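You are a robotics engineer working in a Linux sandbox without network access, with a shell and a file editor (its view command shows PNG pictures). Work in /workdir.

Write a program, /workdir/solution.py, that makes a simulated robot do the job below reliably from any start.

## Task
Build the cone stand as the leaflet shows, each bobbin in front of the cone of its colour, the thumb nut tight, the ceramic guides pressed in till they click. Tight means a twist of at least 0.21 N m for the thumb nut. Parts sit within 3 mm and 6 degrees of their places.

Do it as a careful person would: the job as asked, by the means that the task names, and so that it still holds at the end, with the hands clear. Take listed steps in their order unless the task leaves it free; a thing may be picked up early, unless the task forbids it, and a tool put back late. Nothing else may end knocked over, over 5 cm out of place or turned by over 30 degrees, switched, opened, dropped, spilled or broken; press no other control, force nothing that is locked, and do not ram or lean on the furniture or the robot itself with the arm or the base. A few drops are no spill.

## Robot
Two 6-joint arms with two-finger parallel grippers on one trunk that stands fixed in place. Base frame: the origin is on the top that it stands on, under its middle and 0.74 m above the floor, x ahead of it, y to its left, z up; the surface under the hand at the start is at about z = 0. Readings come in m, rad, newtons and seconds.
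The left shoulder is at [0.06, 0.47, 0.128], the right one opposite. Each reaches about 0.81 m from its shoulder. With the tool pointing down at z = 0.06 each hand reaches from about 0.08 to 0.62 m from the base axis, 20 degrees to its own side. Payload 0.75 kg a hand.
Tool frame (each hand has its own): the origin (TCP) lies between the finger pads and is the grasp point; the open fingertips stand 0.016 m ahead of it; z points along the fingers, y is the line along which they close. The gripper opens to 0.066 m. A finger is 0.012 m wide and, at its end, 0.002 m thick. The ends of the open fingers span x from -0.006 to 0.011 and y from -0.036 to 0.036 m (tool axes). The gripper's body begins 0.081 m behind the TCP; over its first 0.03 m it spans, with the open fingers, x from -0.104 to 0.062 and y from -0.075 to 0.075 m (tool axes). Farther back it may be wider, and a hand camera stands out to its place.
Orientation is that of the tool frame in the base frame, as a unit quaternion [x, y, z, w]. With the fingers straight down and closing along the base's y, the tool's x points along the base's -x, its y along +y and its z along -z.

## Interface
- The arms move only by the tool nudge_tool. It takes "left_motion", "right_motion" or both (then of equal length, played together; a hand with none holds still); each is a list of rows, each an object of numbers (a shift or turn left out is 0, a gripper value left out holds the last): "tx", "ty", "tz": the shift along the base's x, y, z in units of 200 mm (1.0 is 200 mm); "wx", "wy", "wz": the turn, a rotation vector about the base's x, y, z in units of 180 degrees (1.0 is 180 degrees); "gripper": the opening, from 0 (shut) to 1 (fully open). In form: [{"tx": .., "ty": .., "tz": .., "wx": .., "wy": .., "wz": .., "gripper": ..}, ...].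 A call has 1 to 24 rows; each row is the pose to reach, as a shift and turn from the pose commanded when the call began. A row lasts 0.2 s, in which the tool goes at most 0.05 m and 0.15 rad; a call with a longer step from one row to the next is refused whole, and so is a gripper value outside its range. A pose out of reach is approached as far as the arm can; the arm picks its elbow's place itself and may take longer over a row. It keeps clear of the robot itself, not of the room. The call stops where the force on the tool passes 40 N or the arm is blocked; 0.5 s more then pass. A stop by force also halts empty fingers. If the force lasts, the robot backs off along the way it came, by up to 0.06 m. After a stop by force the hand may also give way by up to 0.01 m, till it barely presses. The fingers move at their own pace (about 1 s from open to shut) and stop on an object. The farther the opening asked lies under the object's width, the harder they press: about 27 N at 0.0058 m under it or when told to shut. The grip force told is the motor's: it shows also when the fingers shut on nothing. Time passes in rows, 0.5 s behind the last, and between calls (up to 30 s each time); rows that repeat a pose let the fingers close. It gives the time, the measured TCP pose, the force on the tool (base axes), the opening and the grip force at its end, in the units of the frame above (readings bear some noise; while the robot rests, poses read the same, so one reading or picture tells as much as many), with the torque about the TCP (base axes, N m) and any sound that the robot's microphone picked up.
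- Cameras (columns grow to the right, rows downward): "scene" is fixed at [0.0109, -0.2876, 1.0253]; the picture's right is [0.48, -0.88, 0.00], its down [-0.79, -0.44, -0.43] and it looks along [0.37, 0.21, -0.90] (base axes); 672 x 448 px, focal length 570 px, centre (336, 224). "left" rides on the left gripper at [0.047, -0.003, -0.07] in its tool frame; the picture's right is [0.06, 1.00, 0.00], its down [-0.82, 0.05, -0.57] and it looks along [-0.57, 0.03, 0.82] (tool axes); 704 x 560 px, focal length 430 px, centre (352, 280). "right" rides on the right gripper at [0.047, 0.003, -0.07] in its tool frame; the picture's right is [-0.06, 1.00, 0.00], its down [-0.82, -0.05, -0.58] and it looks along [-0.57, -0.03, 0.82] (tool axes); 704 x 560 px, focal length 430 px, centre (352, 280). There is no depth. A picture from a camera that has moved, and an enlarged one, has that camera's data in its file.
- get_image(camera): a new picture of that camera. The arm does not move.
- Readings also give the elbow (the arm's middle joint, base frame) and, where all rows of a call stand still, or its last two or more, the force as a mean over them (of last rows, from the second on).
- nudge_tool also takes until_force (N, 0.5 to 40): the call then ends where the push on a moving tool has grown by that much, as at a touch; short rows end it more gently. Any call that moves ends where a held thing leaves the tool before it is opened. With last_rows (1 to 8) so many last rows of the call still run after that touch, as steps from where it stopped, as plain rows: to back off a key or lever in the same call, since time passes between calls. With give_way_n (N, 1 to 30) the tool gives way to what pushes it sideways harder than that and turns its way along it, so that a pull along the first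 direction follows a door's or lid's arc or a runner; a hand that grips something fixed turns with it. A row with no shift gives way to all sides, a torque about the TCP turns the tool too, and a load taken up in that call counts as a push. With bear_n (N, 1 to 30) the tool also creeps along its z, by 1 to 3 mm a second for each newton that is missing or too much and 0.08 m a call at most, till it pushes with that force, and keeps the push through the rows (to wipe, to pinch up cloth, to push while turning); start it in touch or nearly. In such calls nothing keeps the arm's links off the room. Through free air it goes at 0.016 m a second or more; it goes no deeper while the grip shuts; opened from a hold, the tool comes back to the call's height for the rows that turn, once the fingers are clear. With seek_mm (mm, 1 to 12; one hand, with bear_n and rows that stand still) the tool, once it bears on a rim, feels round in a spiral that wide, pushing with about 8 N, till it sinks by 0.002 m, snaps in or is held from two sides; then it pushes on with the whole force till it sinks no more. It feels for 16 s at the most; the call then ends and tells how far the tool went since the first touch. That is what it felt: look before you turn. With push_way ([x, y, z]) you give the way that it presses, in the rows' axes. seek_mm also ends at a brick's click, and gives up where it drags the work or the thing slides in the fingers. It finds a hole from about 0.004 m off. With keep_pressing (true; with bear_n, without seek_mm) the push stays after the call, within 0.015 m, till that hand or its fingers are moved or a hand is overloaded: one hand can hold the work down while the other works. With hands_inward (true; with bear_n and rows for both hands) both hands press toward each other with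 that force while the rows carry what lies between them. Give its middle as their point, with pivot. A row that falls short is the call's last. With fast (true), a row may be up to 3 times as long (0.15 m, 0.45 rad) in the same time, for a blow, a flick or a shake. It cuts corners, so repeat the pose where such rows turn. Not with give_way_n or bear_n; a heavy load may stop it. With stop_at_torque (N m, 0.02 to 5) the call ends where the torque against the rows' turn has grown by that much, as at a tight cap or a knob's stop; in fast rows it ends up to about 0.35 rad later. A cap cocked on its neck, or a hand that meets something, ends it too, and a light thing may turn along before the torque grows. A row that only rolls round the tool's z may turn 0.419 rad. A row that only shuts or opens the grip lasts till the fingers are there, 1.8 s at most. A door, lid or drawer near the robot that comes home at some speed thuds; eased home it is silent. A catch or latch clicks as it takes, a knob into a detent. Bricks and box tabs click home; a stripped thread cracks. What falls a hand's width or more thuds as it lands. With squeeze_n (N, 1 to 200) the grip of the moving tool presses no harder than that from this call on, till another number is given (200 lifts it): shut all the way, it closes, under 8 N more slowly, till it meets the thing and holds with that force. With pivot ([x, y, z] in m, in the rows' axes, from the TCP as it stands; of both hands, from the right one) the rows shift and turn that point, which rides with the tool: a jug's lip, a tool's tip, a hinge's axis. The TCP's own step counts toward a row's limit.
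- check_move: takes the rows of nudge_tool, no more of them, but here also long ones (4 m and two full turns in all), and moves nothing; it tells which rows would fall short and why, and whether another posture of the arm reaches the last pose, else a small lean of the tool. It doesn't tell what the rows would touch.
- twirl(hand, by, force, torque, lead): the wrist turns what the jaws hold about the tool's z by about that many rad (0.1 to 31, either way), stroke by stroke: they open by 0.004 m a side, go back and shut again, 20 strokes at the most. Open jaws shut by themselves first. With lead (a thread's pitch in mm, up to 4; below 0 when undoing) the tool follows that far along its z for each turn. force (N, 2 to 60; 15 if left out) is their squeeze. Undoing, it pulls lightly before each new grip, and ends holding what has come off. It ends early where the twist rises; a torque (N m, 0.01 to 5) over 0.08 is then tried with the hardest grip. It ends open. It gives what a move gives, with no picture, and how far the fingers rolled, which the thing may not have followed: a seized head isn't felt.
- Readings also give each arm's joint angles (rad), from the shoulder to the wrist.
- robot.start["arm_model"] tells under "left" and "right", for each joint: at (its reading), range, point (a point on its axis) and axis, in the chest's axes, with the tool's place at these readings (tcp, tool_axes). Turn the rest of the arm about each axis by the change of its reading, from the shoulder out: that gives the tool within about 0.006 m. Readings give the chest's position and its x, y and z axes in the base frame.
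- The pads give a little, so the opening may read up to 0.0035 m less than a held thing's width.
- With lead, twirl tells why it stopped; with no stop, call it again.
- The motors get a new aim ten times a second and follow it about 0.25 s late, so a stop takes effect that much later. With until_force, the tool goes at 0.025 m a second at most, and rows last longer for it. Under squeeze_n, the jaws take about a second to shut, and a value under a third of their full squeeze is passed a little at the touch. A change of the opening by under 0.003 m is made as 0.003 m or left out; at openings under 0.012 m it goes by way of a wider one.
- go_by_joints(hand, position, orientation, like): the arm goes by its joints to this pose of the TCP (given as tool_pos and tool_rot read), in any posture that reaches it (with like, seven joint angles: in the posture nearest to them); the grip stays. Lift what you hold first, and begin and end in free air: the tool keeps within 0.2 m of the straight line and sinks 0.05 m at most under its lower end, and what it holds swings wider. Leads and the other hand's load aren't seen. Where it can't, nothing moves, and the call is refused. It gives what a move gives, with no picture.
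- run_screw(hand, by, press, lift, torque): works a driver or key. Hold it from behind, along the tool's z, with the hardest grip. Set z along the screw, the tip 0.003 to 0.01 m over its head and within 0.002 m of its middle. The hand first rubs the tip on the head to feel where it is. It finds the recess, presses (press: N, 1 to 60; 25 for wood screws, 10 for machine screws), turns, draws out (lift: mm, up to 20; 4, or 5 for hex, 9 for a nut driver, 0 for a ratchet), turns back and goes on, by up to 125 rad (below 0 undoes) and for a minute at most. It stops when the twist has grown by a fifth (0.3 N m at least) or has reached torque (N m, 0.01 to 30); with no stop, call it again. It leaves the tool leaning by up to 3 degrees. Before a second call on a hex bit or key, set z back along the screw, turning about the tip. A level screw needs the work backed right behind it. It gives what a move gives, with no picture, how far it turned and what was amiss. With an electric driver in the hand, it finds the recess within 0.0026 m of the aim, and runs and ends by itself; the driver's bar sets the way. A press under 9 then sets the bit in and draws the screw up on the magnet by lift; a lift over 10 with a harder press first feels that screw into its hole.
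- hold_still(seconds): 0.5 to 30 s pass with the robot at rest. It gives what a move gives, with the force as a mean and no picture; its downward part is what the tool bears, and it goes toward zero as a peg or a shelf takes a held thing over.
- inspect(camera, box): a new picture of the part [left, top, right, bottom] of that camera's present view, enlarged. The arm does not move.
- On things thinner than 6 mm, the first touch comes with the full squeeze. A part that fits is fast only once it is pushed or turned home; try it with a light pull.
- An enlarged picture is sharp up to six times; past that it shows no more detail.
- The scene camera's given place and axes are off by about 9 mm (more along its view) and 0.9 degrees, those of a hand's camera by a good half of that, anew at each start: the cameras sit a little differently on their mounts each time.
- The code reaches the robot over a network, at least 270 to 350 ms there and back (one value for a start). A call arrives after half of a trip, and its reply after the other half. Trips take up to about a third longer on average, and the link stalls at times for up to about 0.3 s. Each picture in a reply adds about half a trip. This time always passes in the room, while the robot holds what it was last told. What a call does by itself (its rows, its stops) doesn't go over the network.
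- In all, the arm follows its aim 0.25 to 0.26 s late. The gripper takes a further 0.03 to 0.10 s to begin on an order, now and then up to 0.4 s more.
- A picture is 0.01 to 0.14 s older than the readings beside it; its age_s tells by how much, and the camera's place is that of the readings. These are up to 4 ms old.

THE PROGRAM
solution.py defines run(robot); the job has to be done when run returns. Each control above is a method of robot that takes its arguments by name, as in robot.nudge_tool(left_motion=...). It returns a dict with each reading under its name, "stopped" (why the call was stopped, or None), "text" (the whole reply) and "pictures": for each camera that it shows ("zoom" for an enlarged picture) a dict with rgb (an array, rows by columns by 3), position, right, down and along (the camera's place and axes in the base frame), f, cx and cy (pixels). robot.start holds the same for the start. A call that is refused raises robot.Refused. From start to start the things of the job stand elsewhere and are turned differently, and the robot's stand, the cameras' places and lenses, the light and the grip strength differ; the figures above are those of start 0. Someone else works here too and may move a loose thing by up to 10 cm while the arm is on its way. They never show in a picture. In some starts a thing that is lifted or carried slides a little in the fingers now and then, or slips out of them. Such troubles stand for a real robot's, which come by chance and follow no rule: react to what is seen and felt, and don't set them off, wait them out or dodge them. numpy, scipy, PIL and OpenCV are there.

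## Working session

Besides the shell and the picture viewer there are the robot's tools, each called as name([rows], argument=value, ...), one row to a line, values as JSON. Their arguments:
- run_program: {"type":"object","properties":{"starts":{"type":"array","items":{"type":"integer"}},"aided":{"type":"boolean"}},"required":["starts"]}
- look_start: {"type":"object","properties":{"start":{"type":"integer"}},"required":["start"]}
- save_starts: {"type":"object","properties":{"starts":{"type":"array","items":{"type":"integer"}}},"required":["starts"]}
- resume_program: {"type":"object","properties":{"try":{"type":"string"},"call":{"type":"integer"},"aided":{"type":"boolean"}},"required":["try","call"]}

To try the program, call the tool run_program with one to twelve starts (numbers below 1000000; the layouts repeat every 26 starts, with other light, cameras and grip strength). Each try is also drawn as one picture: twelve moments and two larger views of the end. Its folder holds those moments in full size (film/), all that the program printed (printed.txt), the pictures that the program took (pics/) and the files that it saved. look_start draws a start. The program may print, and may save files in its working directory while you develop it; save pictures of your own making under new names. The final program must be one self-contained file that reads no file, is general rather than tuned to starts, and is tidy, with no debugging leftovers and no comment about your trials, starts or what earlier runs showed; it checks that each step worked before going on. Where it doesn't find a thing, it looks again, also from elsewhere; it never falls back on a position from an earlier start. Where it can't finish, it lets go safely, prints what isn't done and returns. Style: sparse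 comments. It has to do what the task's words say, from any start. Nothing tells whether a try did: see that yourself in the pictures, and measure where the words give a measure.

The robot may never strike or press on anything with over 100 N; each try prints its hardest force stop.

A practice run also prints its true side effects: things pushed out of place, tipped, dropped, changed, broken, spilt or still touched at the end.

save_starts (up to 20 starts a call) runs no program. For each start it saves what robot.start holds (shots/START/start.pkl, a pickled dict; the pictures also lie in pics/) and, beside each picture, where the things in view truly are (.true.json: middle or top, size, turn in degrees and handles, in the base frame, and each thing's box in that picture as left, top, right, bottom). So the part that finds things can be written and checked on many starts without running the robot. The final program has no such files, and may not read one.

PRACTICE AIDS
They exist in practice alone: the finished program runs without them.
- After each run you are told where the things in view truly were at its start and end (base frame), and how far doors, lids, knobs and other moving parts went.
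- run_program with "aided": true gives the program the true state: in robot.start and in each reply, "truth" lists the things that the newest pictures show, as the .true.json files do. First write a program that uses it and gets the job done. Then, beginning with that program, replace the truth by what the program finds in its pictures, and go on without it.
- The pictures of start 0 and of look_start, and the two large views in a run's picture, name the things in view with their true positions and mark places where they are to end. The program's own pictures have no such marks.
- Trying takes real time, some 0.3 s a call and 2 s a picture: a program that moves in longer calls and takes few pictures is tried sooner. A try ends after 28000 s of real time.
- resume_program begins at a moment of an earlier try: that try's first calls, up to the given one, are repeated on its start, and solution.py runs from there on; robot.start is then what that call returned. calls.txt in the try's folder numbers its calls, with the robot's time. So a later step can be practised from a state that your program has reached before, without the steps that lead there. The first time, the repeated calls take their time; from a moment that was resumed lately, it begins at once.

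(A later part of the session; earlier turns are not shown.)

run_program(starts=[28,31,33,42,50,39])

```text
start 28: the program ran to its end; ended at 838 s after 413 calls; force stops 0; side effects: none; picture: runs/024_start28/film.png
truly, at the start (base frame, m): cone stand base middle [0.367, -0.016, 0.021], turned 22.0 degrees; square mast middle [0.439, -0.385, 0.121], turned -96.0 degrees; spindle middle [0.355, 0.14, 0.062], turned 90.0 degrees; cone dish middle [0.355, 0.315, 0.015], turned 90.0 degrees; felt pad middle [0.273, 0.212, 0.02], turned 90.0 degrees; cone holder middle [0.274, 0.391, 0.011], turned -33.0 degrees; brown thread cone middle [0.44, 0.225, 0.05], turned 90.0 degrees; large brown bobbin middle [0.363, -0.393, 0.015], turned 84.0 degrees; spindle middle [0.435, 0.14, 0.062], turned 90.0 degrees; cone dish middle [0.355, 0.225, 0.015], turned 90.0 degrees; felt pad middle [0.273, 0.134, 0.02], turned 90.0 degrees; cone holder middle [0.277, 0.278, 0.027], turned 90.0 degrees; blue thread cone middle [0.44, 0.315, 0.05], turned 90.0 degrees; large blue bobbin middle [0.355, -0.324, 0.015], turned -10.0 degrees; guide arm middle [0.297, -0.3, 0.022], turned -96.0 degrees; thick washer middle [0.442, -0.31, 0.019], turned 84.0 degrees
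truly, at the end (base frame, m): cone stand base middle [0.212, -0.069, 0.021], turned 20.0 degrees; square mast middle [0.438, -0.386, 0.121], turned -96.0 degrees; spindle middle [0.144, -0.082, 0.067], turned 50.0 degrees; cone dish middle [0.272, -0.035, 0.038], turned -10.0 degrees; felt pad middle [0.145, -0.082, 0.035], turned 139.0 degrees; cone holder middle [0.274, 0.391, 0.011], turned -33.0 degrees; brown thread cone middle [0.44, 0.225, 0.05], turned 90.0 degrees; large brown bobbin middle [0.203, -0.12, 0.02], turned 8.0 degrees; spindle middle [0.272, -0.036, 0.067], turned 60.0 degrees; cone dish middle [0.053, 0.337, 0.006], turned 132.0 degrees; felt pad middle [0.214, 0.416, 0.003], turned 100.0 degrees; cone holder middle [0.277, 0.278, 0.027], turned 90.0 degrees; blue thread cone middle [0.44, 0.315, 0.05], turned 90.0 degrees; large blue bobbin middle [0.251, -0.102, 0.02], turned 62.0 degrees; guide arm middle [0.296, -0.3, 0.022], turned -96.0 degrees; thick washer middle [0.441, -0.31, 0.019], turned 84.0 degrees
[235] the felt sits 23 mm and 2 degrees off its place; trying again
[247] >> nudge_tool None thud, thud
[267] the felt cannot be set down as it is held; trying again
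[269] the felt cannot be set down as it is held; trying again
[299] the felt sits 4 mm and 0 degrees off its place; trying again
[325] the felt sits 4 mm and 0 degrees off its place; trying again
[357] the felt sits 4 mm and 0 degrees off its place; trying again
[382] the felt sits 4 mm and 0 degrees off its place; trying again
[410] the felt sits 4 mm and 0 degrees off its place; trying again
[412] Stopped: the felt could not be fitted
[413] Not done: felt 1 is not fitted; felt 2 is not fitted; holder 1 is not fitted; holder 2 is not fitted; cone 1 is not fitted; cone 2 is not fitted; mast 1 is not fitted; guide arm 1 is not fitted; washer 1 is not fitted; nut 1 is not fitted; guide 1 is not fitted; guide 2 is not fitted

start 31: the program ran to its end; ended at 1303 s after 365 calls; force stops 0; side effects: none; picture: runs/024_start31/film.png
truly, at the start (base frame, m): cone stand base middle [0.357, -0.152, 0.021], turned 6.0 degrees; square mast middle [0.424, -0.476, 0.121], turned -91.0 degrees; spindle middle [0.355, 0.04, 0.062], turned 90.0 degrees; cone dish middle [0.355, 0.215, 0.015], turned 90.0 degrees; felt pad middle [0.273, 0.112, 0.02], turned 90.0 degrees; cone holder middle [0.28, 0.196, 0.027], turned 34.0 degrees; brown thread cone middle [0.44, 0.125, 0.05], turned 90.0 degrees; large brown bobbin middle [0.348, -0.489, 0.015], turned 89.0 degrees; spindle middle [0.435, 0.04, 0.062], turned 90.0 degrees; cone dish middle [0.355, 0.125, 0.015], turned 90.0 degrees; felt pad middle [0.273, 0.034, 0.02], turned 90.0 degrees; cone holder middle [0.507, 0.015, 0.011], turned 79.0 degrees; blue thread cone middle [0.44, 0.215, 0.05], turned 90.0 degrees; large blue bobbin middle [0.35, -0.434, 0.015], turned 89.0 degrees; guide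 arm middle [0.275, -0.402, 0.022], turned -91.0 degrees; thick washer middle [0.42, -0.401, 0.019], turned 89.0 degrees
truly, at the end (base frame, m): cone stand base middle [0.213, -0.09, 0.021], turned 7.0 degrees; square mast middle [0.423, -0.476, 0.121], turned -91.0 degrees; spindle middle [0.145, -0.088, 0.067], turned 66.0 degrees; cone dish middle [0.281, -0.072, 0.038], turned -22.0 degrees; felt pad middle [0.281, -0.071, 0.039], turned 130.0 degrees; cone holder middle [0.145, -0.087, 0.06], turned 64.0 degrees; brown thread cone middle [0.44, 0.125, 0.05], turned 90.0 degrees; large brown bobbin middle [0.193, -0.138, 0.02], turned -167.0 degrees; spindle middle [0.281, -0.072, 0.067], turned 69.0 degrees; cone dish middle [0.145, -0.088, 0.038], turned 4.0 degrees; felt pad middle [0.145, -0.087, 0.039], turned 65.0 degrees; cone holder middle [0.507, 0.015, 0.011], turned 79.0 degrees; blue thread cone middle [0.44, 0.215, 0.05], turned 90.0 degrees; large blue bobbin middle [0.244, -0.132, 0.02], turned 45.0 degrees; guide arm middle [0.275, -0.402, 0.022], turned -91.0 degrees; thick washer middle [0.42, -0.401, 0.019], turned 88.0 degrees
[332] no hand can get at the holder; trying again
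[338] no hand can get at the holder; trying again
[342] no hand can get at the holder; trying again
[346] no hand can get at the holder; trying again
[350] no hand can get at the holder; trying again
[354] no hand can get at the holder; trying again
[358] no hand can get at the holder; trying again
[362] no hand can get at the holder; trying again
[364] Stopped: the holder could not be fitted
[365] Not done: holder 2 is not fitted; cone 1 is not fitted; cone 2 is not fitted; mast 1 is not fitted; guide arm 1 is not fitted; washer 1 is not fitted; nut 1 is not fitted; guide 1 is not fitted; guide 2 is not fitted

start 33: the program ran to its end; ended at 422 s after 189 calls; force stops 0; side effects: none; picture: runs/024_start33/film.png
truly, at the start (base frame, m): cone stand base middle [0.341, -0.158, 0.021], turned 93.0 degrees; square mast middle [0.422, -0.505, 0.121], turned -94.0 degrees; spindle middle [0.355, 0.04, 0.062], turned 90.0 degrees; cone dish middle [0.355, 0.215, 0.015], turned 90.0 degrees; felt pad middle [0.273, 0.112, 0.02], turned 90.0 degrees; cone holder middle [0.251, 0.252, 0.027], turned 26.0 degrees; brown thread cone middle [0.44, 0.125, 0.05], turned 90.0 degrees; large brown bobbin middle [0.346, -0.515, 0.015], turned 86.0 degrees; spindle middle [0.435, 0.04, 0.062], turned 90.0 degrees; cone dish middle [0.355, 0.125, 0.015], turned 90.0 degrees; felt pad middle [0.273, 0.034, 0.02], turned 90.0 degrees; cone holder middle [0.277, 0.178, 0.027], turned 90.0 degrees; blue thread cone middle [0.44, 0.215, 0.05], turned 90.0 degrees; large blue bobbin middle [0.334, -0.458, 0.015], turned -147.0 degrees; guide arm middle [0.277, -0.425, 0.022], turned -94.0 degrees; thick washer middle [0.422, -0.43, 0.019], turned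 86.0 degrees
truly, at the end (base frame, m): cone stand base middle [0.202, -0.136, 0.021], turned 59.0 degrees; square mast middle [0.422, -0.505, 0.121], turned -94.0 degrees; spindle middle [0.355, 0.04, 0.062], turned 90.0 degrees; cone dish middle [0.355, 0.215, 0.015], turned 90.0 degrees; felt pad middle [0.273, 0.112, 0.02], turned 90.0 degrees; cone holder middle [0.251, 0.252, 0.027], turned 26.0 degrees; brown thread cone middle [0.44, 0.125, 0.05], turned 90.0 degrees; large brown bobbin middle [0.324, -0.213, 0.006], turned -102.0 degrees; spindle middle [0.435, 0.04, 0.062], turned 90.0 degrees; cone dish middle [0.355, 0.125, 0.015], turned 90.0 degrees; felt pad middle [0.273, 0.034, 0.02], turned 90.0 degrees; cone holder middle [0.277, 0.178, 0.027], turned 90.0 degrees; blue thread cone middle [0.44, 0.215, 0.05], turned 90.0 degrees; large blue bobbin middle [0.334, -0.458, 0.015], turned -147.0 degrees; guide arm middle [0.277, -0.425, 0.022], turned -94.0 degrees; thick washer middle [0.422, -0.43, 0.019], turned 86.0 degrees
[57] the base does not show where it should be; trying again
[71] the base does not show where it should be; trying again
[85] the base does not show where it should be; trying again
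[101] the base does not show where it should be; trying again
[105] the base does not show where it should be; trying again
[125] the base does not show where it should be; trying again
[129] the base does not show where it should be; trying again
[149] the base does not show where it should be; trying again
[153] the base does not show where it should be; trying again
[176] the base does not show where it should be; trying again
[180] the base does not show where it should be; trying again
[182] Stopped: the bobbin could not be fitted
[189] Not done: bobbin 1 is not fitted; bobbin 2 is not fitted; spindle 1 is not fitted; spindle 2 is not fitted; dish 1 is not fitted; dish 2 is not fitted; felt 1 is not fitted; felt 2 is not fitted; holder 1 is not fitted; holder 2 is not fitted; cone 1 is not fitted; cone 2 is not fitted; mast 1 is not fitted; guide arm 1 is not fitted; washer 1 is not fitted; nut 1 is not fitted; guide 1 is not fitted; guide 2 is not fitted

start 42: the program ran to its end; ended at 1518 s after 419 calls; force stops 0; side effects: none; picture: runs/024_start42/film.png
truly, at the start (base frame, m): cone stand base middle [0.319, -0.08, 0.021], turned -156.0 degrees; square mast middle [0.429, -0.402, 0.121], turned -87.0 degrees; spindle middle [0.33, 0.126, 0.062], turned 81.0 degrees; cone dish middle [0.358, 0.299, 0.015], turned 81.0 degrees; felt pad middle [0.26, 0.21, 0.02], turned 81.0 degrees; cone holder middle [0.268, 0.369, 0.022], turned 106.0 degrees; brown thread cone middle [0.427, 0.197, 0.05], turned 81.0 degrees; spindle middle [0.409, 0.114, 0.062], turned 81.0 degrees; cone dish middle [0.343, 0.21, 0.015], turned 81.0 degrees; felt pad middle [0.248, 0.133, 0.02], turned 81.0 degrees; cone holder middle [0.257,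 0.277, 0.027], turned -132.0 degrees; blue thread cone middle [0.441, 0.286, 0.05], turned 81.0 degrees; large blue bobbin middle [0.336, -0.351, 0.015], turned 118.0 degrees; guide arm middle [0.276, -0.339, 0.022], turned -87.0 degrees; thick washer middle [0.421, -0.327, 0.019], turned 93.0 degrees; thumb nut middle [0.417, -0.257, 0.018], turned 93.0 degrees
truly, at the end (base frame, m): cone stand base middle [0.215, -0.054, 0.021], turned -158.0 degrees; square mast middle [0.429, -0.402, 0.121], turned -87.0 degrees; spindle middle [0.282, -0.038, 0.067], turned 69.0 degrees; cone dish middle [0.357, 0.299, 0.015], turned 81.0 degrees; felt pad middle [0.261, 0.21, 0.02], turned 81.0 degrees; cone holder middle [0.268, 0.369, 0.022], turned 106.0 degrees; brown thread cone middle [0.427, 0.197, 0.05], turned 81.0 degrees; large brown bobbin middle [0.223, -0.003, 0.02], turned 91.0 degrees; spindle middle [0.156, -0.09, 0.067], turned 12.0 degrees; cone dish middle [0.161, 0.301, 0.006], turned -76.0 degrees; felt pad middle [0.248, 0.133, 0.02], turned 81.0 degrees; cone holder middle [0.257, 0.278, 0.027], turned -132.0 degrees; blue thread cone middle [0.441, 0.286, 0.05], turned 81.0 degrees; large blue bobbin middle [0.174, -0.023, 0.02], turned -169.0 degrees; guide arm middle [0.276, -0.339, 0.022], turned -87.0 degrees; thick washer middle [0.42, -0.327, 0.019], turned 93.0 degrees
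[127] the base does not show where it should be; trying again
[133] the base does not show where it should be; trying again
[139] the base does not show where it should be; trying again
[145] the base does not show where it should be; trying again
[151] the base does not show where it should be; trying again
[186] >> nudge_tool stopped in row 5 (left hand): the held thing left the tool; the commanded p None
[186] the spindle slipped in the fingers; trying again
[199] no free way for the left hand; trying again
[201] there is no place to lay the spindle down; trying again
[203] no free way for the left hand; trying again
[205] there is no place to lay the spindle down; trying again
[207] no free way for the left hand; trying again
[209] there is no place to lay the spindle down; trying again
[243] the dish does not show where it should be; trying again
[254] the dish does not show where it should be; trying again
[291] the fingers do not get round the dish; trying again
[418] Stopped: the dish is nowhere to be seen
[419] Not done: dish 1 is not fitted; dish 2 is not fitted; felt 1 is not fitted; felt 2 is not fitted; holder 1 is not fitted; holder 2 is not fitted; cone 1 is not fitted; cone 2 is not fitted; mast 1 is not fitted; guide arm 1 is not fitted; washer 1 is not fitted; nut 1 is not fitted; guide 1 is not fitted; guide 2 is not fitted

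start 50: the program ran to its end; ended at 1671 s after 662 calls; force stops 0; side effects: none; picture: runs/024_start50/film.png
truly, at the start (base frame, m): cone stand base middle [0.362, -0.158, 0.021], turned 160.0 degrees; square mast middle [0.465, -0.477, 0.121], turned -86.0 degrees; spindle middle [0.355, 0.04, 0.062], turned 90.0 degrees; cone dish middle [0.355, 0.215, 0.015], turned 90.0 degrees; felt pad middle [0.273, 0.112, 0.02], turned 90.0 degrees; cone holder middle [0.277, 0.235, 0.027], turned 90.0 degrees; brown thread cone middle [0.44, 0.125, 0.05], turned 90.0 degrees; large brown bobbin middle [0.392, -0.498, 0.015], turned 94.0 degrees; spindle middle [0.435, 0.04, 0.062], turned 90.0 degrees; cone dish middle [0.355, 0.125, 0.015], turned 90.0 degrees; felt pad middle [0.273, 0.034, 0.02], turned 90.0 degrees; cone holder middle [0.204, 0.243, 0.011], turned -113.0 degrees; blue thread cone middle [0.44, 0.215, 0.05], turned 90.0 degrees; large blue bobbin middle [0.388, -0.443, 0.015], turned 94.0 degrees; guide arm middle [0.311, -0.419, 0.022], turned -86.0 degrees; thick washer middle [0.455, -0.403, 0.019], turned 94.0 degrees
truly, at the end (base frame, m): cone stand base middle [0.209, -0.079, 0.021], turned 170.0 degrees; square mast middle [0.207, -0.089, 0.126], turned -10.0 degrees; cone dish middle [0.14, -0.078, 0.037], turned -11.0 degrees; felt pad middle [0.14, -0.077, 0.039], turned 125.0 degrees; brown thread cone middle [0.272, -0.101, 0.083], turned 6.0 degrees; large brown bobbin middle [0.242, -0.039, 0.02], turned -68.0 degrees; spindle middle [0.14, -0.077, 0.067], turned 51.0 degrees; cone dish middle [0.274, -0.101, 0.037], turned -12.0 degrees; felt pad middle [0.274, -0.1, 0.039], turned 134.0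 degrees; blue thread cone middle [0.14, -0.079, 0.083], turned 3.0 degrees; large blue bobbin middle [0.191, -0.031, 0.02], turned 151.0 degrees; guide arm middle [0.207, -0.089, 0.218], turned -103.0 degrees; thick washer middle [0.207, -0.089, 0.225], turned 164.0 degrees; thumb nut middle [0.207, -0.089, 0.236], turned 104.0 degrees; ceramic thread guide middle [0.192, -0.155, 0.224], turned -100.0 degrees; ceramic thread guide middle [0.334, -0.219, 0.008], turned 134.0 degrees
[567] twist 0.26
[613] the guide cannot be set down as it is held; trying again
[615] the guide cannot be set down as it is held; trying again
[634] the guide cannot be set down as it is held; trying again
[636] the guide cannot be set down as it is held; trying again
[647] no hand can get at the guide; trying again
[651] no hand can get at the guide; trying again
[655] no hand can get at the guide; trying again
[659] no hand can get at the guide; trying again
[661] Stopped: the guide could not be fitted
[662] Not done: guide 2 is not fitted

start 39: the program ran to its end; ended at 1200 s after 589 calls; force stops 0; side effects: none; picture: runs/024_start39/film.png
truly, at the start (base frame, m): cone stand base middle [0.37, -0.066, 0.021], turned -178.0 degrees; square mast middle [0.436, -0.397, 0.121], turned -93.0 degrees; spindle middle [0.355, 0.14, 0.062], turned 90.0 degrees; cone dish middle [0.355, 0.315, 0.015], turned 90.0 degrees; felt pad middle [0.273, 0.212, 0.02], turned 90.0 degrees; cone holder middle [0.246, 0.354, 0.027], turned -126.0 degrees; brown thread cone middle [0.44, 0.225, 0.05], turned 90.0 degrees; large brown bobbin middle [0.361, -0.408, 0.015], turned 87.0 degrees; spindle middle [0.435, 0.14, 0.062], turned 90.0 degrees; cone dish middle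 [0.355, 0.225, 0.015], turned 90.0 degrees; cone holder middle [0.277, 0.278, 0.027], turned 90.0 degrees; blue thread cone middle [0.44, 0.315, 0.05], turned 90.0 degrees; large blue bobbin middle [0.363, -0.353, 0.015], turned 87.0 degrees; guide arm middle [0.29, -0.32, 0.022], turned -93.0 degrees; thick washer middle [0.435, -0.322, 0.019], turned 87.0 degrees; thumb nut middle [0.439, -0.252, 0.018], turned 87.0 degrees
truly, at the end (base frame, m): cone stand base middle [0.206, -0.047, 0.021], turned -168.0 degrees; square mast middle [0.208, -0.057, 0.126], turned 12.0 degrees; cone dish middle [0.142, -0.07, 0.037], turned 73.0 degrees; cone holder middle [0.142, -0.07, 0.06], turned 93.0 degrees; brown thread cone middle [0.276, -0.042, 0.083], turned 79.0 degrees; large brown bobbin middle [0.222, 0.002, 0.02], turned -159.0 degrees; spindle middle [0.142, -0.071, 0.067], turned 10.0 degrees; cone dish middle [0.275, -0.043, 0.037], turned 9.0 degrees; felt pad middle [0.275, -0.043, 0.039], turned 136.0 degrees; cone holder middle [0.275, -0.043, 0.06], turned 4.0 degrees; blue thread cone middle [0.141, -0.069, 0.083], turned 26.0 degrees; large blue bobbin middle [0.171, -0.009, 0.02], turned 48.0 degrees; guide arm middle [0.208, -0.057, 0.218], turned -79.0 degrees; thick washer middle [0.208, -0.056, 0.225], turned 128.0 degrees; thumb nut middle [0.208, -0.057, 0.236], turned 94.0 degrees; ceramic thread guide middle [0.195, 0.01, 0.224], turned 179.0 degrees
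[519] twist 0.33
[589] The cone stand is built.
```

```bash
cd /workdir; wc -l src/*.py dev/*.py; ls runs | tail -20
```

```text
   279 src/a_geom.py
   131 src/b_parts.py
   105 src/c_belief.py
   286 src/d_vision.py
   268 src/e_arm.py
   199 src/f_eyes.py
   109 src/g_hands.py
   111 src/h_find.py
   149 src/i_plan.py
   216 src/j_handle.py
   290 src/k_job.py
     5 dev/build.py
     9 dev/data.py
    50 dev/dims.py
    18 dev/e1.py
     6 dev/e10.py
    25 dev/e11.py
    25 dev/e12.py
    33 dev/e13.py
    13 dev/e2.py
    30 dev/e3.py
    16 dev/e4.py
    12 dev/e5.py
    14 dev/e6.py
    19 dev/e7.py
    15 dev/e8.py
     8 dev/e9.py
    21 dev/fk.py
    31 dev/geo0.py
   112 dev/hook.py
    10 dev/lay.py
    14 dev/mont.py
    12 dev/off.py
     7 dev/ov.py
    19 dev/plot.py
    42 dev/refit.py
    19 dev/t1.py
    32 dev/t10.py
    30 dev/t11.py
    30 dev/t12.py
    19 dev/t13.py
    14 dev/t14.py
     7 dev/t15.py
     6 dev/t16.py
    14 dev/t17.py
    16 dev/t18.py
    38 dev/t19.py
     7 dev/t2.py
    23 dev/t3.py
    29 dev/t4.py
    41 dev/t5.py
    18 dev/t6.py
    10 dev/t7.py
     9 dev/t8.py
     4 dev/t8b.py
    14 dev/t9.py
    25 dev/vis.py
    81 dev/xl.py
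     6 dev/zall.py
    15 dev/zm.py
  3216 total
010_start24
011_start24
012_start24
013_start24
014_start24
015_start24
016_start13
017_start13
018_start13
019_start13
020_start13
021_start13
022_start13
023_start13
024_start28
024_start31
024_start33
024_start39
024_start42
024_start50
```

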